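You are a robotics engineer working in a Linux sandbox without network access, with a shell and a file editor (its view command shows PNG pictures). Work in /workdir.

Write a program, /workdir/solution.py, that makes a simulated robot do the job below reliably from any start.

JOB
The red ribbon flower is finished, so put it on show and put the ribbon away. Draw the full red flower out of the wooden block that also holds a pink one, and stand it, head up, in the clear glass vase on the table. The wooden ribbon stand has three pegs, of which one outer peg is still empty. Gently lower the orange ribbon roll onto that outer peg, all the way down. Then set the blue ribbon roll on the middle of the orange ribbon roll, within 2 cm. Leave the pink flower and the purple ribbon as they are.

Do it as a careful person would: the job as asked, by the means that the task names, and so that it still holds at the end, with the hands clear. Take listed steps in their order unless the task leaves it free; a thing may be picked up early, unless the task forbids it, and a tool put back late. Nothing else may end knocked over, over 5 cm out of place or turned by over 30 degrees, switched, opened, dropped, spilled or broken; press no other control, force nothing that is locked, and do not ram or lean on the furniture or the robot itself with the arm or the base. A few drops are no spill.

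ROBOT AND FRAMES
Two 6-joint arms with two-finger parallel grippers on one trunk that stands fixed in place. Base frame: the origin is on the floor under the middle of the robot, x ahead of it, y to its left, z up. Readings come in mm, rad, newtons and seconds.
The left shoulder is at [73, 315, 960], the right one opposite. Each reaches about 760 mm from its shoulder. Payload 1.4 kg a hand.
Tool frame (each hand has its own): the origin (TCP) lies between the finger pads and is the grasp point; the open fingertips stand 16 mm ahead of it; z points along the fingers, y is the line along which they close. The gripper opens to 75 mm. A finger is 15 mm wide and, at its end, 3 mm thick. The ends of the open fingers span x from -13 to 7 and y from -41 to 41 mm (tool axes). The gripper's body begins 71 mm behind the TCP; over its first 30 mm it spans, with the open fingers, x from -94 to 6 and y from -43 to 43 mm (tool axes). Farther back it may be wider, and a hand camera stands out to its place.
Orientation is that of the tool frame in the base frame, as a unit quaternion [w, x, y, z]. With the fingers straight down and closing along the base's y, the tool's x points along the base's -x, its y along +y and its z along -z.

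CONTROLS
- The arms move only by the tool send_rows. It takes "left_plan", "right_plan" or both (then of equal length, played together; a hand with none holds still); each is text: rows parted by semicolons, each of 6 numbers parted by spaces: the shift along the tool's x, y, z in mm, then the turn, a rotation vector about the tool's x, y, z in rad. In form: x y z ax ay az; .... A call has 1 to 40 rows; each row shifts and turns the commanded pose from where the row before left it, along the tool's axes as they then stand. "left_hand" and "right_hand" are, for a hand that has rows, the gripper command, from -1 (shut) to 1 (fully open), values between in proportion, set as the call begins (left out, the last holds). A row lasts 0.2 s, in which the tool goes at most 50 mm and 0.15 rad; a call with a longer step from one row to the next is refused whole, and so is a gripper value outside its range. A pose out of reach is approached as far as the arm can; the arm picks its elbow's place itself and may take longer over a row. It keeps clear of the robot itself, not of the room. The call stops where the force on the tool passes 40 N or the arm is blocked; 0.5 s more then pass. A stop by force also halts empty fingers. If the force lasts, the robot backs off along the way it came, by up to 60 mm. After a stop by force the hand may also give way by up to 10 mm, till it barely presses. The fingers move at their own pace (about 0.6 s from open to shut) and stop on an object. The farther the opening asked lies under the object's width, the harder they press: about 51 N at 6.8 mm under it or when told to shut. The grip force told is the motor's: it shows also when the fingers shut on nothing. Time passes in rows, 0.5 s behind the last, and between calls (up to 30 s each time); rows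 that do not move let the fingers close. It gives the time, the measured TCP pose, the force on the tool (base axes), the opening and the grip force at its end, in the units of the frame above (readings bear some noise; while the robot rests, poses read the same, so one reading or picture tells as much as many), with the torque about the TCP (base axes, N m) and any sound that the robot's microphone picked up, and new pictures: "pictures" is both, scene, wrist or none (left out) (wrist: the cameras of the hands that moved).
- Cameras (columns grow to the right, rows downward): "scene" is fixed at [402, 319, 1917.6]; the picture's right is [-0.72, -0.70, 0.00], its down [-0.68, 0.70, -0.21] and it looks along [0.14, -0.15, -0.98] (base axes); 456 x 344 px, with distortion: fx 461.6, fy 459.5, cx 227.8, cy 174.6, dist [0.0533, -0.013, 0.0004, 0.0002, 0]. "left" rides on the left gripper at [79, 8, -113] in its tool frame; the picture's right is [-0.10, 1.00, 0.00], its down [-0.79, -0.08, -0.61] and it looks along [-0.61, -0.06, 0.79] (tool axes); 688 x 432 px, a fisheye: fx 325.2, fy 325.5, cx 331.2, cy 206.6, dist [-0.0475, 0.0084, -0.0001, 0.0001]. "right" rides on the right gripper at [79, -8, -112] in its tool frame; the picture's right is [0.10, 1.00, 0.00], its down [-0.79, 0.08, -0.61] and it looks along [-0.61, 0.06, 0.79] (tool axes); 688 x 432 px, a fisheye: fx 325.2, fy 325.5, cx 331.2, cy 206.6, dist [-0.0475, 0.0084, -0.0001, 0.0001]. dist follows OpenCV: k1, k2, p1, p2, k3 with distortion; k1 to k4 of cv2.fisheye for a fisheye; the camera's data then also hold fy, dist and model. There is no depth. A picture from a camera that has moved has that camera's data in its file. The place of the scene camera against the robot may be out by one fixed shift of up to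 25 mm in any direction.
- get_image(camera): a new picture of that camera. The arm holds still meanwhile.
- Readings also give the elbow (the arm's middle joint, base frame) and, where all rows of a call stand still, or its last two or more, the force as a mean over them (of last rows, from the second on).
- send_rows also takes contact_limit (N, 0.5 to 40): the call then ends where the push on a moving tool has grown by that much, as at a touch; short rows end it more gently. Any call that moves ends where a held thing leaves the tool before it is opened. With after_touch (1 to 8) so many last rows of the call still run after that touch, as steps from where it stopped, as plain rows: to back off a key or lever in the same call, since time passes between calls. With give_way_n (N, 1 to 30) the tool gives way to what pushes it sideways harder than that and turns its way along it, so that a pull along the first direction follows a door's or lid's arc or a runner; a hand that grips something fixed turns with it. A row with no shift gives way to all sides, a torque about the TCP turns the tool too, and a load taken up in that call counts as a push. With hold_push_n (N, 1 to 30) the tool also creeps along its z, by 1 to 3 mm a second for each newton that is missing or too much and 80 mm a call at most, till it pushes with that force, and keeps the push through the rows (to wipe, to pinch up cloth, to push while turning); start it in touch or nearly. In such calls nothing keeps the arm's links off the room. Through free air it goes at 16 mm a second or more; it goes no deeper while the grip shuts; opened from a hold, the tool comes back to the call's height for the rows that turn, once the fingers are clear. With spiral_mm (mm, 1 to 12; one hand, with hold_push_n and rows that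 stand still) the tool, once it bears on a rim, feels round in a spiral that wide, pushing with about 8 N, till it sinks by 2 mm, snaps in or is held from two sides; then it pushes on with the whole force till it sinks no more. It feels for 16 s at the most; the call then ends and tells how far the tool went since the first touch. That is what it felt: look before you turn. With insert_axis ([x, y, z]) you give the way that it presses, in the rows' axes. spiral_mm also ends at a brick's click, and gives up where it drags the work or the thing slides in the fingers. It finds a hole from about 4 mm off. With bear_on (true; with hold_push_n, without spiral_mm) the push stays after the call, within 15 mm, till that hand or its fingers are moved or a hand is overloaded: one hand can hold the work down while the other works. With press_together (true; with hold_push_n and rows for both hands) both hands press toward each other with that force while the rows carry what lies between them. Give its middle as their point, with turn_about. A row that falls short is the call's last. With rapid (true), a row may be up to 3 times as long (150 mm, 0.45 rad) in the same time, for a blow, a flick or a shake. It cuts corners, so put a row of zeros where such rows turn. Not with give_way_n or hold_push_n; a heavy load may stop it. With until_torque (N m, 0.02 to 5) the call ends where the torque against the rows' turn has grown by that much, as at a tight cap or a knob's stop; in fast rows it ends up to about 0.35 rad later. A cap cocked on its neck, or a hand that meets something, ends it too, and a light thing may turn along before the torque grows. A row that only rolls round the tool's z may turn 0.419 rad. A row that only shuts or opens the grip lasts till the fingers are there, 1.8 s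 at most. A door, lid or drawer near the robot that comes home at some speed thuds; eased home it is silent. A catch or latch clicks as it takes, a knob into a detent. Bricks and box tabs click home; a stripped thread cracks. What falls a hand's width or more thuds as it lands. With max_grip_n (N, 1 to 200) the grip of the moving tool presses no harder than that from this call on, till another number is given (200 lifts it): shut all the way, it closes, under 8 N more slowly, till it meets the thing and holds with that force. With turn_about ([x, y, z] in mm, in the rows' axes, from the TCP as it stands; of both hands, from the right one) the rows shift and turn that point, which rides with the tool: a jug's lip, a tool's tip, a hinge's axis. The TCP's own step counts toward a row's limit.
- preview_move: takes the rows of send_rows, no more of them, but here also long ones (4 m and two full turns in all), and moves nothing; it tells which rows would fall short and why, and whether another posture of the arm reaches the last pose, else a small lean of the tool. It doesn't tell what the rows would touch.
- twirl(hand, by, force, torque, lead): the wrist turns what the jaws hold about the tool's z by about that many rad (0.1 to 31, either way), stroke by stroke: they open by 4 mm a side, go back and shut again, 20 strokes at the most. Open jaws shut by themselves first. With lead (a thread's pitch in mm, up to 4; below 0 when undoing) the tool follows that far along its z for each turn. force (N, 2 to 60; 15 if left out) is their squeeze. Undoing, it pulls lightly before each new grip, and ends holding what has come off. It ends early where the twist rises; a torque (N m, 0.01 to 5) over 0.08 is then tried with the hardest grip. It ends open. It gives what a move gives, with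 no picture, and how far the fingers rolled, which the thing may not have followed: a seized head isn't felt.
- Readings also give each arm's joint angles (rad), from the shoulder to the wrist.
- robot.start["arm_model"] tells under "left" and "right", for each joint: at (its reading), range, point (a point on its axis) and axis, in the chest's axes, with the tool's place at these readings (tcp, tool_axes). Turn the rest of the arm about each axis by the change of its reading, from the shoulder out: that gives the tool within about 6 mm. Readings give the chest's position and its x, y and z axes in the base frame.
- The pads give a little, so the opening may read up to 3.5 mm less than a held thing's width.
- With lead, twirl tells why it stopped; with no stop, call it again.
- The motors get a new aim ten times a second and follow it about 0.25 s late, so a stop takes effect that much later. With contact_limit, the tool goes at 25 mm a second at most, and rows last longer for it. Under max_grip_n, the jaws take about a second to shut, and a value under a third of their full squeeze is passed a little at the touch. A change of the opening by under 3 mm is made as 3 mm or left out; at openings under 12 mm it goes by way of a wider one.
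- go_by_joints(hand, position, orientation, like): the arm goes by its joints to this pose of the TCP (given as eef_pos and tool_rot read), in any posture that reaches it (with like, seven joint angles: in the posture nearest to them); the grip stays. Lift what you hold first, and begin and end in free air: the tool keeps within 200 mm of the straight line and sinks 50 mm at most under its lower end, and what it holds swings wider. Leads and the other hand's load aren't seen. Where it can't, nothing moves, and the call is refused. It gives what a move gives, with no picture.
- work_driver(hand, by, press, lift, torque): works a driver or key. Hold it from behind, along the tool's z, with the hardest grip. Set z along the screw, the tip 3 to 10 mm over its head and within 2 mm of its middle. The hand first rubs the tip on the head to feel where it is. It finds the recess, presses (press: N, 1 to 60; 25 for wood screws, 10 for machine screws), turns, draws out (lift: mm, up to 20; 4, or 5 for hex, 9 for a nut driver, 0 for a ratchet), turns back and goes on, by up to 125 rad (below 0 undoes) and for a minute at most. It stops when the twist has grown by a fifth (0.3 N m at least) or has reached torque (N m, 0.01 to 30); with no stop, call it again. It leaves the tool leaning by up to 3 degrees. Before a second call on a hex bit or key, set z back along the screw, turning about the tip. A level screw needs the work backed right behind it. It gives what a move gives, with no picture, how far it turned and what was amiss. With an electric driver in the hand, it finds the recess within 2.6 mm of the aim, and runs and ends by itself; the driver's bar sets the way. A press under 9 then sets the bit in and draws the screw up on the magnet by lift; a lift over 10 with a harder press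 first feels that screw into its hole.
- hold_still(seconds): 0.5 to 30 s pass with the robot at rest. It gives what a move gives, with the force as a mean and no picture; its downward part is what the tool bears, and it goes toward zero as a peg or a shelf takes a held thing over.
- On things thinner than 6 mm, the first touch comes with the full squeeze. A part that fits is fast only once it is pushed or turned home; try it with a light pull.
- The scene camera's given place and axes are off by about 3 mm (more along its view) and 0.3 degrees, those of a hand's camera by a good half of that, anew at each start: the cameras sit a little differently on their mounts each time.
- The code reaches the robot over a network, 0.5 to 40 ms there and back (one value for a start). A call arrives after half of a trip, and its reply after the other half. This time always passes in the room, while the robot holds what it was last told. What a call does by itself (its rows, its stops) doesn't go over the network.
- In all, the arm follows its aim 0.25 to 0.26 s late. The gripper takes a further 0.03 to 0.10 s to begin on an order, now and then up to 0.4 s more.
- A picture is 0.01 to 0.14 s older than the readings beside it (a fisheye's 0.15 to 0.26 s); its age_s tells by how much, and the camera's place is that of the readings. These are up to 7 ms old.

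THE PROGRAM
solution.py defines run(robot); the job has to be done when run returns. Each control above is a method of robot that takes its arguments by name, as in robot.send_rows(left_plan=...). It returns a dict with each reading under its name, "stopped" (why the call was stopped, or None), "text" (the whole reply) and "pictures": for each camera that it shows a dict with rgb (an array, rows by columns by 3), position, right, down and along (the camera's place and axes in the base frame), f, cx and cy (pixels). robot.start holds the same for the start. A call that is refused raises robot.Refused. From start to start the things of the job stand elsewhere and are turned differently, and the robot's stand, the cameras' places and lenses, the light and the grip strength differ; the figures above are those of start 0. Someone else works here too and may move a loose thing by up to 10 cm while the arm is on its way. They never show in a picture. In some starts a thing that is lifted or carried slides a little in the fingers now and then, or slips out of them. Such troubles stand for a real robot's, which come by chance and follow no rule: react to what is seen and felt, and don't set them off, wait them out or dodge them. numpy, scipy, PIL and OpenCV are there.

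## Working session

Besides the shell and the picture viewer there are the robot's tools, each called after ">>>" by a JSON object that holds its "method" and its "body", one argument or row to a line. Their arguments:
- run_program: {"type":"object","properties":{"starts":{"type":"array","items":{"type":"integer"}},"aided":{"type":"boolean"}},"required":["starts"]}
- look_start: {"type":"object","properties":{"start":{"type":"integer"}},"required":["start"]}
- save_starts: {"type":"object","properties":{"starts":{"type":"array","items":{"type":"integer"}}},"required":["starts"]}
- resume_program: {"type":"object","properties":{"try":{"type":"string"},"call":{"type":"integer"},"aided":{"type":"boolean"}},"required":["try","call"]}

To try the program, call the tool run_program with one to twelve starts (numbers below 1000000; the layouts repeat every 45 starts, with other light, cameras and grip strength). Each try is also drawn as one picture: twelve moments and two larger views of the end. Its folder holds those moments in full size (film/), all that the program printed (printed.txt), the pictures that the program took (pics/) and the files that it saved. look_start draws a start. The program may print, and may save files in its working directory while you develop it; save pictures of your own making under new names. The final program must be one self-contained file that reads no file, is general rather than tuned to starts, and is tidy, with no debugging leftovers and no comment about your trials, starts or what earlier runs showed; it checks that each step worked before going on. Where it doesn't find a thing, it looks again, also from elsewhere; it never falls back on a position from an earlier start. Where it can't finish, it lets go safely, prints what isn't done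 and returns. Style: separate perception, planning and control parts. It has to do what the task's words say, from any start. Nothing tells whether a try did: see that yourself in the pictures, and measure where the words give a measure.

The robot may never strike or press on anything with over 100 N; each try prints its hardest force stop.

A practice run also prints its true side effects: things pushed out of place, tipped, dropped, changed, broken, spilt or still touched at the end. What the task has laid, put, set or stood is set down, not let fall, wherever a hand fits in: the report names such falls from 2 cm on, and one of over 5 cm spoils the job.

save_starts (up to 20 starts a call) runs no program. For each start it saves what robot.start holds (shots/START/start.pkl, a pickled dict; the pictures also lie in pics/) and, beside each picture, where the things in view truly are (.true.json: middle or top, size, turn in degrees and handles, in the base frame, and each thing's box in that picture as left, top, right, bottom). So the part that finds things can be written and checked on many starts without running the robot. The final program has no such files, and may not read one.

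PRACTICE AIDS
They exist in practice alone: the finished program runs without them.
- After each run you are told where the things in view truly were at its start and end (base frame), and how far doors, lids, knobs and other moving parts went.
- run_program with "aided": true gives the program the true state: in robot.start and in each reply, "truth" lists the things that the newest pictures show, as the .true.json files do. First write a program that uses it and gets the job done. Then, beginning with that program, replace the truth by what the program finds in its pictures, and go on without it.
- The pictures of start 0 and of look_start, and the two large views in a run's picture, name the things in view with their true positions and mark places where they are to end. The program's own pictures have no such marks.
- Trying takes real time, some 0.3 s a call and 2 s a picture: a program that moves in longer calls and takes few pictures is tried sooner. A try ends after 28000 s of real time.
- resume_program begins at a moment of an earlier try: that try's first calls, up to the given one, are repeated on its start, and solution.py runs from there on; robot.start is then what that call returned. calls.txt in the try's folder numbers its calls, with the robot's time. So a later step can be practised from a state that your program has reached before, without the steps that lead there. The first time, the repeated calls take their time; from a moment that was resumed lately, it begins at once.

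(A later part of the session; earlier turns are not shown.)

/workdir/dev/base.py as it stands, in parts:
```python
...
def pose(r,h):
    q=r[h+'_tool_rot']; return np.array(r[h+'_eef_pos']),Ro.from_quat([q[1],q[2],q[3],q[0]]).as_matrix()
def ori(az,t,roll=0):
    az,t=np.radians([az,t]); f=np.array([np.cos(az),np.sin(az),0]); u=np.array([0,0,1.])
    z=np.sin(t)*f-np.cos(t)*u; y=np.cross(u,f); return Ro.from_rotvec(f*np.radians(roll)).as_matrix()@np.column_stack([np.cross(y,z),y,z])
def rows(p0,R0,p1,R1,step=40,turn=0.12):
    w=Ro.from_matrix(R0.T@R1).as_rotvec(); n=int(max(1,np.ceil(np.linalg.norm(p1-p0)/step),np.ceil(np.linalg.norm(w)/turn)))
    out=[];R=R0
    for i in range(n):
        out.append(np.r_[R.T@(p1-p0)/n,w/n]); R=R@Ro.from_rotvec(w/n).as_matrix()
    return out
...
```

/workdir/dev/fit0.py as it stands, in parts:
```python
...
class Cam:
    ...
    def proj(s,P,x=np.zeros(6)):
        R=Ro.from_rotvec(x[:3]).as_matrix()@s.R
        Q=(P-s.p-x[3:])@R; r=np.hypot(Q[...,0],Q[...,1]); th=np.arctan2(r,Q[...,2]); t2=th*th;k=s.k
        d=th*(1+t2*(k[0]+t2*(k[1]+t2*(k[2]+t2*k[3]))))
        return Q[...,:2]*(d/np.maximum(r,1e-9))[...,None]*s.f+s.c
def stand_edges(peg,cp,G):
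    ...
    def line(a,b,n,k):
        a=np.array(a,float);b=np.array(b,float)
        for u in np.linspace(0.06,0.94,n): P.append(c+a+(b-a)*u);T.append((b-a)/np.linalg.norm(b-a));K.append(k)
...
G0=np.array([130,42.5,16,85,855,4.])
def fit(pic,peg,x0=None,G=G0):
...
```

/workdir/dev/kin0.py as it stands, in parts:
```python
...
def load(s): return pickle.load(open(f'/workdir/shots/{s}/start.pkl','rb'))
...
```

```bash
cd /workdir; cat > dev/fit1.py <<'E'
from fit0 import *
runs=sys.argv[1:]
V=[]
for run in runs:
    log=pickle.load(open(run+'/log.pkl','rb'));peg=[t['top'] for t in log[0]['truth'] if 'peg' in t['name']][0]
    off={'1':[-5,2,4],'15':[-2.5,-3.5,1],'46':[-1.3,-2.5,3.3]}[run.split('start')[1]]
    for r in log[1:]:
        if 'right' not in r['pictures']: continue
        p,R=pose(r,'right');w=R@np.radians([1.45,0,-2.8]);c=r['pictures']['right']['position']
        x0=np.r_[w,p+off+Ro.from_rotvec(w).apply(c-p)-c]
        V.append([run,r,peg,x0])
G=G0.copy()
for it in range(3):
    F=[fit(v[1]['pictures']['right'],v[2],v[3],G) for v in V]
    for v,f in zip(V,F): v[3]=f[1]
    # joint refinement of geometry by Schur-like projection
    A=[];b=[];KK=[]
    for v,(cam,x,(P,T,K,m,n,ok),_) in zip(V,F):
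        f=lambda x,G:((cam.proj(stand_edges(v[2],cam.p+v[3][3:],G)[0][ok],x)-m[ok])*n[ok]).sum(1)
        r0=f(x,G);w=1/np.sqrt(1+(r0/.4)**2)
        Jx=np.stack([(f(x+d,G)-r0)/d.sum() for d in np.diag([1e-4]*3+[1e-2]*3)],1)*w[:,None]
        Jg=np.stack([(f(x,G+d)-r0)/.01 for d in np.eye(6)*.01],1)*w[:,None]
        Pj=np.eye(len(r0))-Jx@np.linalg.pinv(Jx); A.append(Pj@Jg);b.append(Pj@(r0*w));KK.append(np.c_[K[ok],r0])
    A=np.vstack(A);b=np.concatenate(b);fr=[1,2,3,4,5]
    G[fr]-=np.linalg.lstsq(A[:,fr],b,rcond=None)[0];KK=np.vstack(KK)
    print(G,[(k,round(np.median(abs(KK[KK[:,0]==k,1])),2)) for k in range(7) if (KK[:,0]==k).any()])
ims=[]
for v,(cam,x,D,f) in zip(V,F):
    p,R=pose(v[1],'right');dR=Ro.from_rotvec(x[:3]).as_matrix();pt=cam.p+x[3:]+dR@(p-cam.p)
    print('tcp',p.round(),'rot_tool',np.degrees(R.T@x[:3]),'dtcp',pt-p,'n',D[5].sum(),'med %.2f'%np.median(abs(f.fun)))
    im=cam.rgb[...,::-1].copy()
    for u in cam.proj(D[0],x)[D[5]]: cv2.circle(im,tuple(np.int32(u*16)),8,(0,255,0),-1,shift=4)
    ims.append(im[::-1,::-1])
cv2.imwrite('view/a.png',np.vstack([np.hstack([ims[i],ims[j]]) for i,j in((0,20),(46,32))]))
pickle.dump([(v[0],v[1]['right_joint angles'],pose(v[1],'right'),v[1]['pictures']['right']['position'],v[3]) for v in V],open('dev/fits.pkl','wb'))
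E
time python3 dev/fit1.py runs/006_start1 runs/006_start15 runs/006_start46
```

```text
[130.    41.65  15.87  85.51 854.61   3.77] [(0, np.float64(0.11)), (1, np.float64(1.39)), (2, np.float64(0.14)), (3, np.float64(0.27)), (4, np.float64(0.33)), (5, np.float64(0.81)), (6, np.float64(1.03))]
[130.    41.52  15.31  85.63 854.24   3.74] [(0, np.float64(0.11)), (1, np.float64(0.35)), (2, np.float64(0.12)), (3, np.float64(0.21)), (4, np.float64(0.13)), (5, np.float64(0.83)), (6, np.float64(0.48))]
[130.    41.65  14.71  85.64 853.96   3.74] [(0, np.float64(0.1)), (1, np.float64(0.16)), (2, np.float64(0.12)), (3, np.float64(0.22)), (4, np.float64(0.11)), (5, np.float64(1.02)), (6, np.float64(0.32))]
tcp [ 456. -213.  900.] rot_tool [ 1.19 -0.81 -2.86] dtcp [-6.55 -0.46  2.28] n 167 med 0.11
tcp [ 457. -213.  899.] rot_tool [ 1.26 -0.48 -2.68] dtcp [-6.91 -0.33  1.81] n 212 med 0.12
tcp [ 459. -212.  864.] rot_tool [ 1.25 -0.4  -2.7 ] dtcp [-6.37 -0.67  2.44] n 184 med 0.13
tcp [ 458. -212.  824.] rot_tool [ 1.48 -0.11 -2.5 ] dtcp [-6.06  0.11  3.38] n 110 med 0.10
tcp [ 455. -214.  854.] rot_tool [ 1.25 -0.34 -2.81] dtcp [-6.83  0.52  2.09] n 153 med 0.11
tcp [ 455. -215.  897.] rot_tool [ 1.2  -0.53 -2.81] dtcp [-7.11  0.6   1.83] n 217 med 0.13
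tcp [ 495. -210.  901.] rot_tool [ 1.19 -0.52 -2.82] dtcp [-7.07  2.02  1.99] n 214 med 0.12
tcp [ 457. -214.  899.] rot_tool [ 1.29 -0.42 -2.69] dtcp [-6.88 -0.32  1.94] n 240 med 0.15
tcp [ 458. -252.  898.] rot_tool [ 1.03 -0.61 -2.81] dtcp [-7.33  1.02  0.69] n 226 med 0.11
tcp [ 454. -214.  901.] rot_tool [ 1.35 -0.62 -2.63] dtcp [-7.21 -0.32  1.71] n 245 med 0.15
tcp [ 473. -278.  900.] rot_tool [ 1.54  1.25 -2.34] dtcp [-7.65  0.83  5.98] n 210 med 0.17
tcp [ 501. -194.  901.] rot_tool [ 0.91 -1.13 -2.88] dtcp [-6.33  1.22  2.84] n 237 med 0.16
tcp [ 478. -232.  896.] rot_tool [ 1.08 -0.76 -2.84] dtcp [-7.05  0.94 -0.17] n 242 med 0.12
tcp [ 477. -232.  901.] rot_tool [ 1.36 -0.62 -2.45] dtcp [-6.9   0.32  2.96] n 223 med 0.14
tcp [ 536. -269.  892.] rot_tool [ 0.9  -0.47 -2.69] dtcp [-7.03  1.4   0.7 ] n 235 med 0.14
tcp [ 580. -265.  890.] rot_tool [ 0.96 -0.03 -2.75] dtcp [-5.67  1.66  1.22] n 205 med 0.14
tcp [ 580. -265.  879.] rot_tool [ 1.02 -0.28 -2.72] dtcp [-6.07  1.04  1.4 ] n 231 med 0.13
tcp [ 445. -138.  903.] rot_tool [ 1.18 -0.04 -3.25] dtcp [-3.26 -5.47 -0.01] n 179 med 0.10
tcp [ 448. -138.  897.] rot_tool [ 1.29  0.21 -3.12] dtcp [-3.66 -5.75 -2.62] n 214 med 0.11
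tcp [ 450. -137.  865.] rot_tool [ 1.16  0.36 -3.26] dtcp [-3.26 -5.93 -1.48] n 159 med 0.09
tcp [ 449. -137.  823.] rot_tool [ 1.39  0.74 -3.02] dtcp [-3.1  -5.3  -0.65] n 129 med 0.09
tcp [ 446. -138.  853.] rot_tool [ 1.13  0.35 -3.32] dtcp [-3.1  -6.4  -2.04] n 128 med 0.12
tcp [ 448. -138.  894.] rot_tool [ 1.29  0.81 -3.14] dtcp [-2.63 -5.65 -0.49] n 167 med 0.08
tcp [ 485. -126.  902.] rot_tool [ 1.24  0.31 -3.27] dtcp [-4.43 -3.07 -1.47] n 240 med 0.12
tcp [ 449. -138.  898.] rot_tool [ 1.27  0.58 -3.19] dtcp [-3.09 -5.74 -1.32] n 177 med 0.10
tcp [ 460. -176.  898.] rot_tool [ 1.31  0.68 -3.11] dtcp [-5.18 -3.41 -2.78] n 235 med 0.13
tcp [ 448. -138.  900.] rot_tool [ 1.17  0.85 -3.21] dtcp [-2.52 -5.41 -0.07] n 173 med 0.09
tcp [ 477. -197.  901.] rot_tool [ 0.79  1.74 -2.73] dtcp [-2.94 -4.24  1.9 ] n 251 med 0.12
tcp [ 489. -109.  902.] rot_tool [ 1.48 -0.08 -3.27] dtcp [-3.4  -3.7   0.96] n 222 med 0.14
tcp [ 472. -150.  896.] rot_tool [ 1.08 -0.01 -3.22] dtcp [-4.19 -3.5  -4.51] n 227 med 0.13
tcp [ 472. -152.  901.] rot_tool [ 1.28  0.1  -3.17] dtcp [-3.79 -5.73 -0.18] n 215 med 0.10
tcp [ 537. -177.  891.] rot_tool [ 1.08  0.6  -3.08] dtcp [-4.09 -2.97 -1.83] n 243 med 0.11
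tcp [ 579. -165.  889.] rot_tool [ 0.96  0.79 -3.1 ] dtcp [-2.77 -2.81 -1.8 ] n 211 med 0.12
tcp [ 581. -165.  880.] rot_tool [ 0.9   0.4  -3.18] dtcp [-2.85 -2.45 -1.29] n 230 med 0.14
tcp [ 454. -212.  898.] rot_tool [ 1.14 -1.11 -3.  ] dtcp [-4.5  -4.87 -0.4 ] n 106 med 0.10
tcp [ 456. -214.  898.] rot_tool [ 1.4  -0.02 -2.73] dtcp [-2.35 -3.93  2.38] n 128 med 0.09
tcp [ 457. -212.  867.] rot_tool [ 1.34 -0.23 -2.73] dtcp [-2.56 -4.39  1.9 ] n 93 med 0.07
tcp [ 457. -212.  822.] rot_tool [ 0.9  -0.78 -3.1 ] dtcp [-4.89 -5.3   0.63] n 93 med 0.12
tcp [ 456. -214.  854.] rot_tool [ 1.28 -0.13 -2.9 ] dtcp [-2.89 -2.83  1.59] n 114 med 0.11
tcp [ 455. -213.  892.] rot_tool [ 1.27 -0.22 -2.86] dtcp [-2.53 -3.75  1.82] n 173 med 0.12
tcp [ 496. -212.  899.] rot_tool [ 1.21 -0.31 -2.98] dtcp [-3.81 -2.03  1.38] n 159 med 0.09
tcp [ 456. -214.  897.] rot_tool [ 1.33 -0.12 -2.8 ] dtcp [-2.55 -4.14  2.07] n 143 med 0.09
tcp [ 460. -252.  898.] rot_tool [ 1.04 -0.29 -2.94] dtcp [-3.22 -2.99  1.11] n 150 med 0.10
tcp [ 454. -213.  899.] rot_tool [ 1.23 -0.17 -2.85] dtcp [-2.54 -4.23  2.15] n 167 med 0.10
tcp [ 472. -277.  902.] rot_tool [ 0.96 -0.04 -3.12] dtcp [-1.09 -3.52 -1.12] n 105 med 0.12
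tcp [ 501. -194.  901.] rot_tool [ 1.12 -0.85 -2.87] dtcp [-3.25 -3.25  2.18] n 188 med 0.10
tcp [ 478. -231.  898.] rot_tool [ 1.16 -0.43 -2.92] dtcp [-2.86 -2.53 -1.38] n 176 med 0.10
tcp [ 476. -232.  903.] rot_tool [ 1.32 -0.33 -2.7 ] dtcp [-2.79 -4.03  3.49] n 163 med 0.10
tcp [ 539. -267.  893.] rot_tool [ 1.15 -0.26 -2.82] dtcp [-3.13 -2.83  0.03] n 169 med 0.11
tcp [ 580. -265.  887.] rot_tool [ 0.94 -0.16 -2.9 ] dtcp [-1.87 -1.51  0.35] n 137 med 0.14
tcp [ 579. -266.  878.] rot_tool [ 0.98 -0.45 -2.91] dtcp [-1.79 -1.91 -0.07] n 130 med 0.12
real	0m35.129s
user	0m32.954s
sys	0m2.610s
```

```bash
cd /workdir; cat >> dev/base.py <<'E'
CAL={'right':Ro.from_rotvec(np.radians([1.2,-0.3,-2.9])).as_matrix(),'left':np.eye(3)}
def plan(rs): return ';'.join(' '.join('%.4f'%v for v in x) for x in rs)
class Rig2:
    def __init__(s,robot):
        s.robot=robot; s.r=robot.start; s.log=[s.r]; s.f=open('log.txt','w')
    def say(s,*a): print(*a,file=s.f,flush=True)
    def tp(s,h):
        p,R=pose(s.r,h); return p,R@CAL[h]
    def send(s,h,rs,pics=None,**k):
        kw={h+'_plan':plan(rs)}
        if pics: kw['pictures']=pics
        r=s.robot.send_rows(**kw,**k); s.log.append(r); s.r=r
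        extra=[l for l in r['text'].split('\n') if not l.startswith(('left','right','time','chest','truth'))]
        s.say(len(s.log)-1,h,pose(r,h)[0],r['stopped'],'F',r.get(h+'_mean force',r[h+'_wrist_force']),'w',r[h+'_gripper_width'],r[h+'_grasp_force'],'t',r['time'],extra or '')
        return r
    def go(s,h,p,R=None,pics=None,tol=None,step=40,**k):
        p=np.array(p,float)
        for i in range(1 if tol is None else 8):
            p0,R0=pose(s.r,h)
            if R is None: R=R0@CAL[h]
            if i and np.linalg.norm(p-p0)<tol: break
            s.send(h,rows(p0,R0,p,R@CAL[h].T,step)+[np.zeros(6)]*2,pics if tol is None else None,**k)
        if tol and pics: s.look(h)
        return s.r
    def shift(s,h,d,n=1,still=2,**k):
        R=pose(s.r,h)[1]; return s.send(h,[np.r_[R.T@np.array(d,float)/n,0,0,0]]*n+[np.zeros(6)]*still,**k)
    def look(s,h):
        r=s.robot.get_image(camera=h); s.log.append(r); s.pic=r; return r
    def thing(s,name,near,r=None):
        r=r or s.log[-1]; c=[t for t in r['truth'] if name in t['name']]
        return min(c,key=lambda t:np.linalg.norm(np.array(t.get('centre',t.get('top')))[:2]-near[:2]))
    def save(s): pickle.dump(s.log,open('log.pkl','wb'))
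E
cat > solution.py <<'E'
import sys; sys.path.insert(0,'/workdir/dev')
from base import *
def run(robot):
    g=Rig2(robot); h='right'
    try: job(g,h)
    finally: g.save()
def job(g,h):
    T=g.r['truth']
    peg=np.array([t['top'] for t in T if 'peg' in t['name']][0]); 
    b=np.array([60,-300,0.]); azo=lambda p:np.degrees(np.arctan2(*(p-b)[[1,0]]))
    off=np.array([-6.5,0,2]); tilt=40
    for k,(size,err) in enumerate(((54,[3,0,0]),(57,[0,0,0]))):
        o=np.array([t['centre'] for t in T if t['name']=='ribbon roll' and t['size'][0]==size][0])
        R=ori(azo(o),tilt)
        g.go(h,[g.tp(h)[0][0],g.tp(h)[0][1],900]); g.go(h,o+[0,0,128]-off,R)
        g.go(h,o+[0,0,70]-off,R,'wrist'); g.go(h,o+[0,0,25]-off,R,'wrist',tol=1.5)
        g.go(h,o+[0,0,8]-off,R,'wrist',tol=1.5)
        g.shift(h,[0,0,0],still=7,right_hand=-1,max_grip_n=25,pics='wrist'); g.say(g.thing('roll',o))
        g.shift(h,[0,0,115],3,pics='wrist'); g.say(g.thing('roll',o))
        R=ori(azo(peg),tilt)
        g.go(h,[peg[0],peg[1],895]-off,R,'wrist')
        for z in (880,874,872,871):
            c=np.array(g.thing('roll',peg+[0,0,0] if k==0 else g.tp(h)[0])['centre']) if k==0 else np.array([t for t in g.log[-1]['truth'] if t['name']=='ribbon roll' and t['size'][0]==57][0]['centre'])
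            g.say('roll',c); g.go(h,g.tp(h)[0]+np.array([peg[0],peg[1],z])+err-c,R,'wrist',tol=0.8)
        g.say([t for t in g.log[-1]['truth'] if t['name']=='ribbon roll'])
        down=pose(g.r,h)[1].T@[0,0,-1.]
        if k==0:
            r=g.shift(h,[0,0,0],still=3,hold_push_n=6,spiral_mm=6,insert_axis=[float(v) for v in down],pics='wrist')
            g.say([t for t in r['truth'] if t['name'] in('ribbon roll','ribbon stand')])
        for i in range(9):
            r=g.shift(h,[0,0,-10],2,pics='wrist',contact_limit=8)
            g.say([(t['centre'],t['tilt']) for t in r['truth'] if t['name'] in('ribbon roll','ribbon stand')])
            if r['stopped']: break
        g.shift(h,[0,0,0],still=4,right_hand=1,pics='wrist')
        g.shift(h,-R[:,2]*50,2); g.shift(h,[0,0,70],2,pics='wrist')
E
cat > dev/show.sh <<'E'
#!/bin/bash
cut -c1-${2:-260} /workdir/runs/$1/log.txt
E
chmod +x dev/show.sh
```

```text
(no output)
```

>>> {"method": "run_program", "body": {
  "starts": [1],
  "aided": true
}}

```text
start 1: the program ran to its end; ended at 147 s after 109 calls; force stops 0; side effects: roll orange tipped; roll orange was dropped, not set down; picture: runs/007_start1/film.png
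truly, at the start (base frame, mm): finished flower middle [571.0, 180.0, 868.0], turned -90.0 degrees; glass vase middle [522.0, 49.0, 825.0], turned 7.0 degrees; ribbon roll middle [483.0, -401.0, 772.0], turned -131.0 degrees; third ribbon stand peg top [580.0, -265.0, 776.0], turned -90.0 degrees; ribbon roll middle [483.0, -111.0, 772.0], turned -130.0 degrees; glued petal middle [405.0, 206.0, 954.0], its own corners [[415.0, 203.0, 949.0], [408.0, 218.0, 962.0], [393.0, 211.0, 962.0], [400.0, 196.0, 949.0]], 84% lying open; finished flower middle [421.0, 180.0, 868.0], turned -90.0 degrees; glued petal middle [433.0, 203.0, 955.0], its own corners [[436.0, 192.0, 951.0], [445.0, 205.0, 965.0], [432.0, 215.0, 964.0], [423.0, 202.0, 950.0]], 78% lying open; glued petal middle [416.0, 200.0, 966.0], its own corners [[424.0, 197.0, 959.0], [423.0, 203.0, 979.0], [407.0, 203.0, 978.0], [408.0, 196.0, 958.0]], 42% lying open; glued petal middle [389.0, 183.0, 954.0], its own corners [[396.0, 191.0, 949.0], [381.0, 193.0, 963.0], [379.0, 176.0, 962.0], [395.0, 174.0, 949.0]], 84% lying open; glued petal middle [396.0, 180.0, 965.0], its own corners [[400.0, 188.0, 958.0], [393.0, 188.0, 977.0], [393.0, 172.0, 977.0], [400.0, 172.0, 958.0]], 44% lying open; glued petal middle [436.0, 180.0, 967.0], its own corners [[433.0, 172.0, 959.0], [439.0, 172.0, 979.0], [438.0, 188.0, 979.0], [433.0, 188.0, 959.0]], 37% lying open; glued petal middle [445.0, 176.0, 956.0], its own corners [[437.0, 169.0, 950.0], [452.0, 167.0, 965.0], [454.0, 183.0, 966.0], [440.0, 185.0, 950.0]], 80% lying open; glued petal middle [401.0, 156.0, 954.0], its own corners [[398.0, 166.0, 948.0], [389.0, 154.0, 963.0], [403.0, 144.0, 963.0], [412.0, 158.0, 950.0]], 82% lying open; glued petal middle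 [415.0, 161.0, 966.0], its own corners [[407.0, 164.0, 958.0], [406.0, 158.0, 978.0], [422.0, 157.0, 979.0], [424.0, 163.0, 959.0]], 38% lying open; glued petal middle [426.0, 154.0, 955.0], its own corners [[416.0, 157.0, 950.0], [421.0, 142.0, 964.0], [437.0, 148.0, 965.0], [432.0, 163.0, 951.0]], 81% lying open
truly, at the end (base frame, mm): finished flower middle [571.0, 180.0, 868.0], turned -90.0 degrees; glass vase middle [522.0, 49.0, 825.0], turned 7.0 degrees; ribbon roll middle [710.0, -225.0, 781.0], turned -22.0 degrees; third ribbon stand peg top [654.0, -261.0, 776.0], turned -74.0 degrees; ribbon roll middle [583.0, -264.0, 781.0], turned -156.0 degrees; glued petal middle [405.0, 206.0, 954.0], its own corners [[415.0, 203.0, 949.0], [408.0, 218.0, 962.0], [393.0, 211.0, 962.0], [400.0, 196.0, 949.0]], 84% lying open; ribbon end middle [570.0, -289.0, 775.0], its own corners [[562.0, -274.0, 760.0], [589.0, -298.0, 767.0], [583.0, -298.0, 791.0], [554.0, -277.0, 783.0]], 37% lying open; finished flower middle [421.0, 180.0, 868.0], turned -90.0 degrees; glued petal middle [433.0, 203.0, 955.0], its own corners [[436.0, 192.0, 951.0], [445.0, 205.0, 965.0], [432.0, 215.0, 964.0], [423.0, 202.0, 950.0]], 78% lying open; glued petal middle [416.0, 200.0, 966.0], its own corners [[424.0, 197.0, 959.0], [423.0, 203.0, 979.0], [407.0, 203.0, 978.0], [408.0, 196.0, 958.0]], 42% lying open; glued petal middle [389.0, 183.0, 954.0], its own corners [[396.0, 191.0, 949.0], [381.0, 193.0, 963.0], [379.0, 176.0, 962.0], [395.0, 174.0, 949.0]], 84% lying open; glued petal middle [396.0, 180.0, 965.0], its own corners [[400.0, 188.0, 958.0], [393.0, 188.0, 977.0], [393.0, 172.0, 977.0], [400.0, 172.0, 958.0]], 44% lying open; glued petal middle [436.0, 180.0, 967.0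], its own corners [[433.0, 172.0, 959.0], [439.0, 172.0, 979.0], [438.0, 188.0, 979.0], [433.0, 188.0, 959.0]], 37% lying open; glued petal middle [445.0, 176.0, 956.0], its own corners [[437.0, 169.0, 950.0], [452.0, 167.0, 965.0], [454.0, 183.0, 966.0], [440.0, 185.0, 950.0]], 80% lying open; glued petal middle [401.0, 156.0, 954.0], its own corners [[398.0, 166.0, 948.0], [389.0, 154.0, 963.0], [403.0, 144.0, 963.0], [412.0, 158.0, 950.0]], 82% lying open; glued petal middle [415.0, 161.0, 966.0], its own corners [[407.0, 164.0, 958.0], [406.0, 158.0, 978.0], [422.0, 157.0, 979.0], [424.0, 163.0, 959.0]], 38% lying open
```

```bash
cd /workdir; dev/show.sh 007_start1 330 | sed -n 8,85p | sed 's/right //; s/None //'
```

```text
9 [ 493.  -402.1  783. ] F [0.1, 0.38, 1.84] w 75.0 0.1 t 10.6 
10 [ 490.8 -401.6  778.8] F [0.21, -0.17, 2.15] w 75.0 0.1 t 11.8 
11 [ 488.9 -401.1  777.7] F [1.74, 0.53, 0.88] w 75.0 0.1 t 12.9 
13 [ 488.  -400.8  776.9] F [-0.37, 0.09, 0.53] w 53.8 23.2 t 16.4 
{'name': 'ribbon roll', 'centre': [484.0, -397.0, 773.0], 'size': [54.0, 54.0, 25.0], 'yaw': -132.0, 'tilt': 1, 'foot_top_z': [760.0, 787.0]}
14 [ 486.  -400.8  879.9] F [0.2, 0.35, -2.31] w 53.8 23.4 t 18.0 
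{'name': 'ribbon roll', 'centre': [481.0, -397.0, 876.0], 'size': [54.0, 54.0, 25.0], 'yaw': -132.0, 'tilt': 2, 'foot_top_z': [862.0, 890.0]}
15 [ 586.4 -267.   903.1] F [-7.14, -0.56, -0.62] w 53.8 22.1 t 19.9 
roll [ 582. -267.  899.]
16 [ 588.3 -265.4  886.9] F [-1.56, -0.5, 1.37] w 53.8 22.4 t 21.0 
17 [ 588.  -264.2  884.8] F [-2.7, -0.52, 0.59] w 53.8 23.0 t 22.2 
18 [ 588.  -264.7  884.6] F [-0.2, -0.17, 1.47] w 53.8 22.6 t 23.3 
19 [ 587.2 -264.8  883.2] F [1.35, -0.39, 1.51] w 53.8 22.9 t 24.4 
20 [ 587.1 -264.8  883.1] F [0.73, -0.08, 1.29] w 53.8 22.5 t 25.5 
21 [ 586.3 -265.1  882.6] F [-6.41, -0.37, -0.65] w 53.8 22.9 t 26.7 
22 [ 586.4 -265.2  882.7] F [-4.05, -0.42, 0.2] w 53.8 22.9 t 27.8 
23 [ 586.9 -265.3  883.7] F [-4.43, -0.2, -0.27] w 53.7 23.0 t 28.9 
roll [ 583. -264.  879.]
25 [ 590.1 -265.1  884. ] F [1.5, -0.27, 2.19] w 53.7 22.0 t 30.1 
26 [ 587.3 -266.5  878.1] F [0.8, 0.45, 1.33] w 53.7 23.4 t 31.2 
roll [ 583. -264.  874.]
28 [ 586.4 -266.6  875.4] F [-2.63, 0.31, 0.84] w 53.7 22.3 t 32.3 
29 [ 585.8 -266.8  874.1] F [-6.19, 0.01, -0.27] w 53.7 21.7 t 33.4 
30 [ 587.8 -267.5  875.2] F [2.37, 0.62, 0.99] w 53.7 22.7 t 34.6 
31 [ 587.8 -267.6  875.2] F [1.09, 0.61, 0.75] w 53.7 22.2 t 35.7 
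32 [ 586.5 -267.1  873.8] F [1.18, 0.08, -0.17] w 53.7 22.4 t 36.8 
33 [ 586.4 -267.5  873.8] F [-0.34, 0.42, -1.18] w 53.7 22.8 t 37.9 
34 [ 585.1 -267.9  873.6] F [-2.09, 0.19, -2.08] w 53.7 22.1 t 39.1 
35 [ 588.2 -267.9  877.8] F [-1.94, 0.29, -2.04] w 53.7 22.1 t 40.2 
roll [ 584. -266.  873.]
37 [ 590.  -267.1  878.2] F [4.08, 0.27, 0.5] w 53.7 22.0 t 41.3 
38 [ 587.8 -267.5  876. ] F [2.34, 0.3, 0.33] w 53.7 22.6 t 42.5 
39 [ 587.8 -267.1  875.9] F [1.72, -0.01, -0.28] w 53.7 22.4 t 43.6 
[{'name': 'ribbon roll', 'centre': [583.0, -266.0, 872.0], 'size': [54.0, 54.0, 25.0], 'yaw': -115.0, 'tilt': 2, 'foot_top_z': [858.0, 885.0]}, {'name': 'ribbon roll', 'centre': [483.0, -111.0, 772.0], 'size': [57.0, 57.0, 25.0], 'yaw': -130.0, 'tilt': 0, 'foot_top_z': [760.0, 785.0]}]
41 [ 592.7 -265.   868.7] F [1.03, -0.05, 7.22] w 53.7 22.4 t 63.1 ['the right tool went since the first touch: [-2.1, -1.2, -0.1]']
[{'name': 'ribbon roll', 'centre': [590.0, -266.0, 868.0], 'size': [54.0, 54.0, 25.0], 'yaw': -116.0, 'tilt': 8, 'foot_top_z': [852.0, 885.0]}, {'name': 'ribbon roll', 'centre': [483.0, -111.0, 772.0], 'size': [57.0, 57.0, 25.0], 'yaw': -130.0, 'tilt': 0, 'foot_top_z': [760.0, 785.0]}, {'name': 'ribbon stand', 'centre': [584.0, 
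42 [ 595.7 -264.2  868.1] F [-2.33, -2.59, 12.99] w 53.7 22.8 t 64.5 
[([593.0, -265.0, 868.0], 6), ([483.0, -111.0, 772.0], 0), ([586.0, -181.0, 807.0], 0)]
43 [ 601.2 -262.6  867.5] F [-3.3, -1.72, 14.18] w 53.7 21.8 t 65.8 
[([599.0, -263.0, 868.0], 6), ([483.0, -111.0, 772.0], 0), ([591.0, -180.0, 807.0], 0)]
44 [ 613.  -263.   872.6] stopped in row 4 (right hand): the arm was blocked; the commanded pose is now the measured one F [-1.42, -2.05, 13.82] w 53.6 22.5 t 67.7 ['stops so far: 1', 'stopped in row 4 (right hand): the arm was blocked; the commanded pose is now the measured one']
[([608.0, -263.0, 870.0], 6), ([483.0, -111.0, 772.0], 0), ([594.0, -179.0, 807.0], 0)]
45 [ 610.6 -262.8  870.2] F [0.62, -0.11, 0.46] w 74.6 0.0 t 69.4 ['stops so far: 1']
46 [ 578.8 -265.7  903.4] F [4.53, 0.46, -0.53] w 74.6 0.1 t 70.7 ['stops so far: 1']
47 [ 575.2 -265.   967.4] F [-0.07, 0.04, -2.2] w 74.6 0.1 t 72.1 ['stops so far: 1']
48 [ 578.1 -264.8  911.5] F [1.09, -0.26, 1.8] w 74.6 0.0 t 73.4 ['stops so far: 1']
49 [ 489.3 -111.   897.7] F [-3.1, -1.28, 0.47] w 74.6 0.0 t 75.3 ['stops so far: 1']
50 [ 490.  -110.5  842.3] F [0.07, 0.06, 2.26] w 74.6 0.0 t 76.7 ['stops so far: 1']
51 [ 487.5 -110.8  795.3] F [1.29, 0.34, 1.92] w 74.6 0.0 t 78.0 ['stops so far: 1']
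52 [ 489.  -111.   792.4] F [-1.5, -0.48, 1.69] w 74.6 0.1 t 79.1 ['stops so far: 1']
53 [ 489.1 -111.3  792.5] F [-1.62, -0.86, 0.08] w 74.6 0.1 t 80.2 ['stops so far: 1']
54 [ 487.7 -111.6  791.6] F [-1.46, -0.82, -0.98] w 74.6 0.1 t 81.4 ['stops so far: 1']
55 [ 488.4 -111.4  792.2] F [-1.22, -0.78, -1.23] w 74.6 0.1 t 82.5 ['stops so far: 1']
56 [ 489.3 -111.6  793. ] F [0.63, 0.09, -2.57] w 74.6 0.1 t 83.6 ['stops so far: 1']
57 [ 489.3 -111.1  793.6] F [0.79, 0.57, -2.67] w 74.6 0.0 t 84.7 ['stops so far: 1']
59 [ 495.4 -108.8  793.5] F [0.01, -0.02, 2.96] w 74.6 0.1 t 85.9 ['stops so far: 1']
60 [ 488.9 -111.5  776.5] F [0.04, -0.03, 2.1] w 74.6 0.0 t 87.0 ['stops so far: 1']
61 [ 488.9 -111.1  776.5] F [-1.0, -0.5, 2.01] w 74.6 0.1 t 88.1 ['stops so far: 1']
62 [ 489.  -111.5  776.6] F [-0.83, -0.45, 0.15] w 74.6 0.0 t 89.2 ['stops so far: 1']
63 [ 488.8 -111.   776.6] F [-0.65, -0.18, 0.21] w 74.6 0.1 t 90.3 ['stops so far: 1']
64 [ 489.1 -111.   776.8] F [-0.01, -0.07, 0.16] w 74.6 0.1 t 91.5 ['stops so far: 1']
66 [ 493.1 -109.4  779.4] F [0.22, -0.04, 0.36] w 55.2 23.5 t 98.4 ['stops so far: 1']
{'name': 'ribbon roll', 'centre': [484.0, -114.0, 774.0], 'size': [57.0, 57.0, 25.0], 'yaw': -140.0, 'tilt': 3, 'foot_top_z': [759.0, 788.0]}
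67 [ 489.4 -111.2  885.5] F [0.03, -0.31, -1.63] w 55.6 20.9 t 100.5 ['stops so far: 1']
{'name': 'ribbon roll', 'centre': [484.0, -115.0, 876.0], 'size': [57.0, 57.0, 25.0], 'yaw': -133.0, 'tilt': 8, 'foot_top_z': [859.0, 893.0]}
68 [ 585. -264.  900.] F [-8.1, -0.42, -0.91] w 55.6 21.6 t 102.5 ['stops so far: 1']
roll [ 579. -263.  893.]
69 [ 584.8 -265.2  886.3] F [-5.1, 0.46, -0.71] w 55.6 21.1 t 103.6 ['stops so far: 1']
70 [ 587.8 -265.9  887.4] F [-7.96, -0.28, -0.76] w 55.6 21.6 t 104.7 ['stops so far: 1']
71 [ 587.8 -265.9  887.5] F [1.66, 0.25, 0.27] w 55.6 21.4 t 105.9 ['stops so far: 1']
72 [ 587.1 -266.6  887.1] F [0.97, 0.27, 0.22] w 55.6 21.2 t 107.0 ['stops so far: 1']
73 [ 584.9 -265.8  884.1] F [4.18, 0.07, 0.49] w 55.6 20.8 t 108.1 ['stops so far: 1']
74 [ 585.  -265.8  884.2] F [-1.27, 0.02, -1.08] w 55.6 21.1 t 109.2 ['stops so far: 1']
75 [ 586.1 -265.5  885. ] F [3.25, 0.19, -0.75] w 55.6 21.6 t 110.3 ['stops so far: 1']
76 [ 586.  -265.9  885.1] F [3.24, 0.11, -1.1] w 55.6 21.6 t 111.5 ['stops so far: 1']
roll [ 579. -265.  877.]
78 [ 586.2 -265.9  885. ] F [0.75, 0.09, -0.23] w 55.6 21.7 t 112.6 ['stops so far: 1']
79 [ 587.5 -265.8  885.7] F [1.24, 0.0, 0.03] w 55.6 20.9 t 113.7 ['stops so far: 1']
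```

```bash
cd /workdir; cat >> dev/base.py <<'E'
def Rz(a): c,s=np.cos(a),np.sin(a); return np.array([[c,-s,0],[s,c,0],[0,0,1]])
def Ry(a): c,s=np.cos(a),np.sin(a); return np.array([[c,0,s],[0,1,0],[-s,0,c]])
def Rx(a): c,s=np.cos(a),np.sin(a); return np.array([[1,0,0],[0,c,-s],[0,s,c]])
T0=np.array([[0,0,1],[0,1,0],[-1,0,0.]])
# q: yaw, shoulder, elbow pitch (rel), wrist pitch, wrist yaw, roll -- all zero with the upper arm upright and the rest ahead
def fk(q,h):
    b=np.array([59.9,300 if h=='left' else -300,960.]);R=Rz(q[0]);S=b+R@[20,0,0];R=R@Ry(q[1]);E=S+R@[0,0,264];R=R@Ry(q[2]);W=E+R@[245,0,60]
    R=R@Ry(q[3]);Y=W+R@[74,0,0];R=R@Rz(q[4])@Rx(q[5]);return Y+R@[166.4,0,-44],R@T0
def ik(p,R,h):
    b=np.array([59.9,300 if h=='left' else -300,960.]);M=R@T0.T;Y=p-M@[166.4,0,-44]-b
    q0=np.arctan2(Y[1],Y[0]);N=Rz(-q0)@M;pitch=np.arctan2(-N[2,0],N[0,0]);q4=np.arcsin(N[1,0]);q5=np.arctan2(-N[1,2],N[1,1])
    r=np.hypot(Y[0],Y[1])-20-74*np.cos(pitch);z=Y[2]+74*np.sin(pitch);d=np.hypot(r,z);L=np.hypot(245,60)
    q1=np.pi/2-np.arctan2(z,r)-np.arccos((264**2+d*d-L*L)/(2*264*d));q2=np.pi/2+np.arctan2(60,245)-np.arccos((264**2+L*L-d*d)/(2*264*L))
    return np.array([q0,q1,q2,pitch-q1-q2,q4,q5])
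def qread(r,h):
    a=np.array(r[h+'_joint angles']);s=1 if h=='right' else -1
    return np.array([s*a[0],a[1],a[3]-np.pi/2,a[4],-s*(a[5]-np.pi/2),s*a[6]])
E
cat > dev/j0.py <<'E'
from base import *
for run in ('006_start1','006_start15','005_start1'):
    log=pickle.load(open(f'runs/{run}/log.pkl','rb'))
    r=log[0]
    for h in('left','right'): print(fk(qread(r,h),h)[0]-pose(r,h)[0],(ik(*pose(r,h),h)-qread(r,h))*1000)
    if run[:3]=='005': break
    prev=ik(*pose(r,'right'),'right')
    for r in log[1:]:
        h,p,R=r['cmd'];qc=ik(p,R,h);q=ik(*pose(r,h),h)
        print('move',np.round((q-prev)*1000).astype(int),'\tcmd-q',np.round((qc-q)*1000,1));prev=q
E
python3 dev/j0.py
```

```text
[-0.31 -0.2   0.09] [ 0.18  0.9  -1.05 -0.24  0.79  0.17]
[-0.3  -0.22 -0.44] [ 0.17 -0.65 -1.09  0.35  1.21 -0.83]
move [ -2 -18 -88 122   0   0] 	cmd-q [  0.2  -9.4 -14.6   8.    0.1  -1.7]
move [ 220  -49  121 -422  -46  144] 	cmd-q [  4.1  -7.4  10.  -11.9 -12.4   7.6]
move [  32 -260  473 -589  -79    5] 	cmd-q [  1.6 -12.2  15.9 -16.2  -3.3  -5.7]
move [   1   71   84 -172   -2    1] 	cmd-q [  0.7   2.4  15.2 -13.   -1.   -6.5]
move [   0  106   63 -166    1   -1] 	cmd-q [  0.6   7.5  11.3 -16.8  -2.1  -5.1]
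move [ -3 -88 -47 152   1  -1] 	cmd-q [  3.8 -15.6  -0.5   0.9  -3.3  -3.7]
move [  0 -94 -83 173  -1   1] 	cmd-q [ 4.1 -6.8 -0.7 -3.4 -2.  -4.8]
move [ -14  125 -166   28    6  -15] 	cmd-q [-2.1  6.7 -4.2 -1.6  5.3 -5.1]
move [  14 -122  153  -16   -4    5] 	cmd-q [  3.4 -10.1  12.7 -15.3  -3.6   4.5]
move [-111  -21   26   -9   67  -78] 	cmd-q [ -7.3  -7.3   9.2 -18.1  11.   -8.8]
move [112   3  -8  -1 -65  78] 	cmd-q [ 2.7  8.7 -5.8 -5.  -5.2  4. ]
move [-265  133 -224  259  403 -566] 	cmd-q [ -2.6   5.8 -10.5  14.7   4.6  -7.8]
move [ 336  170 -244  127 -657 1025] 	cmd-q [  5.2   9.6 -13.8  12.5  -4.3   5.6]
move [-253 -155  268 -225  578 -437] 	cmd-q [ -3.8 -12.3   6.9  -7.    9.7  -6.6]
move [ 222   17  -43   56 -543 -111] 	cmd-q [  1.7  10.7 -12.    9.7  -3.9  -6.3]
move [-220  102  -63 -187  328  -42] 	cmd-q [ -0.7  16.2 -12.6  -5.9   7.7  -2.8]
move [   2  151 -209   45   -1   -1] 	cmd-q [-2.4 12.8 -6.8  4.3  8.5 -1.9]
move [   1  160 -309  356    1    0] 	cmd-q [ -3.   15.7 -16.4  13.4   7.4  -1.8]
[-0.2   0.28 -0.31] [-0.07 -0.44 -0.82  0.66 -1.53 -1.07]
[-0.31  0.03 -0.37] [-0.06  0.37 -2.14  1.36  0.2  -1.05]
move [ -1 -20 -94 130   0  -1] 	cmd-q [-4.5 -8.8 -9.8  2.6  0.  -4.5]
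move [ 398  -11   61 -409  -48  146] 	cmd-q [  0.5  14.9 -10.6  -5.1  -6.3  -2.1]
move [  22 -242  479 -601  -63   -8] 	cmd-q [  5.6 -10.7   8.8 -14.3  -9.8  -2.5]
move [   4   61   86 -172   -7    0] 	cmd-q [ 2.1  9.8  4.1 -5.3 -2.8 -2.9]
move [   3  109   57 -159   -5    4] 	cmd-q [-0.6  5.9  4.5 -9.2  1.9 -6.7]
move [ -3 -86 -44 145   5  -3] 	cmd-q [  2.1 -13.1  -9.    8.2  -2.9  -3.3]
move [  2 -84 -83 162  -3   2] 	cmd-q [  0.6 -10.6  -7.4   8.3  -0.3  -5.4]
move [ -11  115 -170   36    3  -12] 	cmd-q [ -6.4  12.6 -14.7  10.4   8.7  -7.1]
move [  10 -114  151  -13   -3    5] 	cmd-q [  1.8 -11.2  11.3 -14.3  -0.5   1.7]
move [-112  -16   21  -15   68  -79] 	cmd-q [ -2.2 -12.2  13.  -11.4   8.7  -6.6]
move [112   0  -2  -1 -65  76] 	cmd-q [ 2.3  5.  -7.   1.7 -4.1  4.5]
move [-252  125 -231  273  395 -558] 	cmd-q [ -3.4  10.8 -13.4  14.9   6.7  -6.4]
move [ 322  171 -256  134 -644 1015] 	cmd-q [  5.3  13.5 -13.8  12.1  -8.9   4.8]
move [-241 -154  283 -238  567 -430] 	cmd-q [-6.5 -9.9  0.7  0.1 11.4 -5.9]
move [ 210   18  -50   67 -539 -121] 	cmd-q [  1.2  10.5 -10.1   5.1  -1.3  -3.8]
move [-212  105  -68 -181  330  -35] 	cmd-q [  0.3  14.3 -13.5  -6.6   3.9   1. ]
move [   2  149 -215   49   -2    2] 	cmd-q [ -1.4  15.2 -13.    9.2   5.5  -1.3]
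move [   0  182 -359  388    0   -1] 	cmd-q [-1.7  8.5  0.7  1.1  5.7 -0.6]
[-0.31 -0.2   0.09] [ 0.18  0.9  -1.05 -0.24  0.79  0.17]
[-0.3  -0.22 -0.44] [ 0.17 -0.65 -1.09  0.35  1.21 -0.83]
```

```bash
cd /workdir; cat > solution.py <<'E'
import sys; sys.path.insert(0,'/workdir/dev')
from base import *
def run(robot):
    h='right'; r=robot.start; cmd=list(pose(r,h)); L=[]
    def to(ps,tag,still=0):
        rs=[]
        for p,R in ps:
            rs+=rows(cmd[0],cmd[1],p,R); cmd[:]=p,R
        r=robot.send_rows(right_plan=';'.join(' '.join('%.6f'%v for v in x) for x in rs+[np.zeros(6)]*still))
        L.append((tag,cmd[0],cmd[1],r)); return r
    p0=np.array([560,-330,900.]);R0=ori(0,40)
    to([(p0,R0)],'go',2)
    for i in range(4): to([(p0,R0)],'still')
    for ax in (2,0,1):
        for k in list(range(1,13))+list(range(11,-13,-1))+list(range(-11,1)):
            to([(p0-np.eye(3)[ax]*k,R0)],'ax%d'%ax)
    rng=np.random.default_rng(0)
    for k in range(10):
        p=p0+rng.uniform(-8,8,3); q=ik(p,R0,h)
        amp=np.array([8,22,22,22,14,10])/1000*np.array([1,1,-1,1,1,1])
        to([fk(q+amp*(-1)**i*(1-i/12),h) for i in range(12) for _ in range(1+k%2)]+[(p,R0)],'dither',1)
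    for k in range(10):
        p=p0+rng.uniform(-8,8,3); to([(p+[0,0,20],R0)],'up'); to([(p+[0,0,20-i],R0) for i in range(1,21)],'slowdown')
    pickle.dump(L,open('log.pkl','wb'))
E
cat > dev/j1.py <<'E'
from base import *
L=pickle.load(open(sys.argv[1]+'/log.pkl','rb'));h='right'
p0=np.array([560,-330,900.]);q0=ik(p0,ori(0,40),h)
import matplotlib; matplotlib.use('Agg'); import matplotlib.pyplot as plt
P=np.array([pose(l[3],h)[0] for l in L])-p0;C=np.array([l[1] for l in L])-p0
Q=np.array([ik(*pose(l[3],h),h) for l in L])-q0;QC=np.array([ik(l[1],l[2],h) for l in L])-q0
f,a=plt.subplots(5,1,figsize=(14,11))
n=149
for i in range(3): a[0].plot(P[:n,i],'.-',color='rgb'[i]);a[0].plot(C[:n,i],':',color='rgb'[i])
for j in range(4): a[j+1].plot(Q[:n,j]*1e3,'.-');a[j+1].plot(QC[:n,j]*1e3,':')
plt.tight_layout();plt.savefig('view/a.png',dpi=90)
for l,p,c,q,qc in list(zip(L,P,C,Q,QC))[n:]:
    if l[0]!='up':print(l[0],p-c,(qc-q)*1e3)
E
python3 -c "import matplotlib; print(matplotlib.__version__)"
```

```text
Traceback (most recent call last):
  File "<string>", line 1, in <module>
    import matplotlib; print(matplotlib.__version__)
    ^^^^^^^^^^^^^^^^^
ModuleNotFoundError: No module named 'matplotlib'
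```

>>> {"method": "run_program", "body": {
  "starts": [2]
}}

```text
start 2: the program ran to its end; ended at 206 s after 179 calls; force stops 0; side effects: none; picture: runs/008_start2/film.png
truly, at the start (base frame, mm): finished flower middle [621.0, 330.0, 868.0], turned -90.0 degrees; glass vase middle [641.0, 175.0, 825.0], turned -75.0 degrees; ribbon roll middle [458.0, -218.0, 772.0], turned -93.0 degrees; third ribbon stand peg top [630.0, -115.0, 776.0], turned -90.0 degrees; ribbon roll middle [496.0, 25.0, 772.0], turned 95.0 degrees; glued petal middle [439.0, 333.0, 954.0], its own corners [[446.0, 341.0, 949.0], [431.0, 343.0, 963.0], [429.0, 326.0, 962.0], [445.0, 324.0, 949.0]], 84% lying open; ribbon end middle [483.0, -219.0, 773.0], its own corners [[464.0, -245.0, 760.0], [475.0, -188.0, 760.0], [475.0, -188.0, 785.0], [464.0, -245.0, 785.0]], 16% lying open; glued petal middle [455.0, 356.0, 954.0], its own corners [[465.0, 353.0, 949.0], [458.0, 368.0, 962.0], [443.0, 361.0, 962.0], [450.0, 346.0, 949.0]], 84% lying open; glued petal middle [476.0, 304.0, 955.0], its own corners [[466.0, 307.0, 950.0], [471.0, 292.0, 964.0], [487.0, 298.0, 965.0], [482.0, 313.0, 951.0]], 81% lying open; glued petal middle [466.0, 350.0, 966.0], its own corners [[474.0, 347.0, 959.0], [473.0, 353.0, 979.0], [457.0, 353.0, 978.0], [458.0, 346.0, 958.0]], 42% lying open; glued petal middle [483.0, 353.0, 955.0], its own corners [[486.0, 342.0, 951.0], [495.0, 355.0, 965.0], [482.0, 365.0, 964.0], [473.0, 352.0, 950.0]], 78% lying open; glued petal middle [486.0, 330.0, 967.0], its own corners [[483.0, 322.0, 959.0], [489.0, 322.0, 979.0], [488.0, 338.0, 979.0], [483.0, 338.0, 959.0]], 37% lying open; glued petal middle [495.0, 326.0, 956.0],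 its own corners [[487.0, 319.0, 950.0], [502.0, 317.0, 965.0], [504.0, 333.0, 966.0], [490.0, 335.0, 950.0]], 80% lying open; flower stand middle [550.0, 330.0, 785.0], turned -90.0 degrees; glued petal middle [589.0, 334.0, 954.0], its own corners [[596.0, 341.0, 949.0], [581.0, 343.0, 963.0], [579.0, 327.0, 962.0], [595.0, 325.0, 949.0]], 83% lying open; glued petal middle [599.0, 307.0, 953.0], its own corners [[597.0, 317.0, 948.0], [587.0, 304.0, 960.0], [600.0, 294.0, 961.0], [610.0, 307.0, 948.0]], 85% lying open
truly, at the end (base frame, mm): finished flower middle [621.0, 330.0, 868.0], turned -90.0 degrees; glass vase middle [641.0, 175.0, 825.0], turned -75.0 degrees; ribbon roll middle [458.0, -218.0, 772.0], turned -93.0 degrees; third ribbon stand peg top [630.0, -115.0, 776.0], turned -90.0 degrees; ribbon roll middle [496.0, 25.0, 772.0], turned 95.0 degrees; glued petal middle [439.0, 333.0, 954.0], its own corners [[446.0, 341.0, 949.0], [431.0, 343.0, 963.0], [429.0, 326.0, 962.0], [445.0, 324.0, 949.0]], 84% lying open; glued petal middle [455.0, 356.0, 954.0], its own corners [[465.0, 353.0, 949.0], [458.0, 368.0, 962.0], [443.0, 361.0, 962.0], [450.0, 346.0, 949.0]], 84% lying open; glued petal middle [476.0, 304.0, 955.0], its own corners [[466.0, 307.0, 950.0], [471.0, 292.0, 964.0], [487.0, 298.0, 965.0], [482.0, 313.0, 951.0]], 81% lying open; glued petal middle [466.0, 350.0, 966.0], its own corners [[474.0, 347.0, 959.0], [473.0, 353.0, 979.0], [457.0, 353.0, 978.0], [458.0, 346.0, 958.0]], 42% lying open; ribbon end middle [483.0, -219.0, 773.0], its own corners [[464.0, -245.0, 760.0], [475.0, -188.0, 760.0], [475.0, -188.0, 785.0], [464.0, -245.0, 785.0]], 16% lying open; glued petal middle [483.0, 353.0, 955.0], its own corners [[486.0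, 342.0, 951.0], [495.0, 355.0, 965.0], [482.0, 365.0, 964.0], [473.0, 352.0, 950.0]], 78% lying open; glued petal middle [486.0, 330.0, 967.0], its own corners [[483.0, 322.0, 959.0], [489.0, 322.0, 979.0], [488.0, 338.0, 979.0], [483.0, 338.0, 959.0]], 37% lying open; glued petal middle [495.0, 326.0, 956.0], its own corners [[487.0, 319.0, 950.0], [502.0, 317.0, 965.0], [504.0, 333.0, 966.0], [490.0, 335.0, 950.0]], 80% lying open; sponge middle [745.0, -280.0, 776.0]; flower stand middle [550.0, 330.0, 785.0], turned -90.0 degrees; ribbon offcut middle [776.0, -198.0, 761.0], its own corners [[760.0, -188.0, 762.0], [766.0, -208.0, 762.0], [790.0, -203.0, 761.0], [788.0, -195.0, 761.0]], 100% lying open
```

```bash
cd /workdir; cat >> dev/base.py <<'E'
def plot(panels,out='/workdir/view/a.png',W=1300,H=190):
    ims=[];col=[(0,0,220),(0,150,0),(220,0,0),(0,160,200),(180,0,180),(150,150,0)]
    for title,series in panels:
        im=np.full((H,W,3),255,np.uint8);lo=min(np.min(s) for s in series);hi=max(np.max(s) for s in series)+1e-9
        y0=int(H-8-(0-lo)/(hi-lo)*(H-16));cv2.line(im,(0,y0),(W,y0),(200,200,200))
        for s,c in zip(series,col):
            pts=np.c_[np.linspace(5,W-5,len(s)),H-8-(np.array(s)-lo)/(hi-lo)*(H-16)].astype(np.int32)
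            cv2.polylines(im,[pts],False,c,1,cv2.LINE_AA)
        cv2.putText(im,f'{title} [{lo:.1f},{hi:.1f}]',(4,14),0,.5,(0,0,0));im[-1]=0;ims.append(im)
    cv2.imwrite(out,np.vstack(ims))
E
cat > dev/j1.py <<'E'
from base import *
L=pickle.load(open(sys.argv[1]+'/log.pkl','rb'));h='right'
p0=np.array([560,-330,900.]);q0=ik(p0,ori(0,40),h)
P=np.array([pose(l[3],h)[0] for l in L])-p0;C=np.array([l[1] for l in L])-p0
Q=np.array([ik(*pose(l[3],h),h) for l in L])-q0;QC=np.array([ik(l[1],l[2],h) for l in L])-q0
n=149
plot([('xyz',list(P[:n].T)+list(C[:n].T))]+[('q%d'%j,[Q[:n,j]*1e3,QC[:n,j]*1e3]) for j in range(4)])
for l,p,c,q,qc in list(zip(L,P,C,Q,QC))[n:]:
    if l[0]!='up':print(l[0],p-c,(qc-q)*1e3)
E
python3 dev/j1.py runs/008_start2
```

```text
dither [1.71 0.08 0.84] [-0.31 -2.48  5.23  1.41 -0.74  1.43]
dither [-0.56 -0.21 -0.4 ] [-0.24  1.44 -3.7   2.11  2.04  0.51]
dither [-1.01  1.03 -1.7 ] [-2.21 -1.16 -3.   -0.53  0.28  2.24]
dither [-0.76  0.45 -3.44] [-1.74 -4.48 -5.24  5.13  2.52  1.39]
dither [-1.92 -0.24 -2.57] [ 1.45 -1.61 -4.   -3.02 -2.24  0.92]
dither [ 0.59  0.39 -0.06] [-1.61 -0.64 -0.51  3.53  1.44  3.12]
dither [ 1.    0.54 -0.05] [-1.37 -3.66  5.45 -2.03  0.21  0.84]
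dither [-0.59 -0.23 -0.06] [-0.23  0.78 -0.34 -2.47  2.13  0.59]
dither [-0.25  0.46  0.74] [-1.03  1.71  0.63 -2.55  0.68 -0.78]
dither [-0.69  1.03  0.69] [-1.43  0.9   3.53 -8.55 -2.13  2.15]
slowdown [2.58 1.58 6.14] [ -4.83   1.49  21.28 -18.28   5.44  -5.09]
slowdown [2.86 0.59 5.64] [ -2.44   0.99  18.6  -12.65   3.1   -1.48]
slowdown [ 3.63 -0.03  4.76] [ -0.16  -5.31  25.56 -16.12  -1.45   3.48]
slowdown [5.88 1.96 7.75] [ -5.13  -4.69  34.15 -18.82   2.1   -2.49]
slowdown [7.09 1.99 8.43] [ -6.26  -7.32  39.94 -19.91   5.23  -4.67]
slowdown [7.96 1.37 9.03] [ -4.95 -10.81  47.6  -24.11   4.35  -3.71]
slowdown [ 8.36 -0.82  4.51] [  0.94 -22.65  50.37 -23.59  -1.48   2.44]
slowdown [10.17 -0.12  7.86] [ -0.64 -18.93  55.45 -24.18  -1.51   2.81]
slowdown [11.32  1.7   7.69] [ -5.8  -26.07  67.14 -32.21   3.2   -4.89]
slowdown [12.16  0.71  7.87] [ -4.17 -27.82  70.6  -32.05   3.25  -1.15]
```

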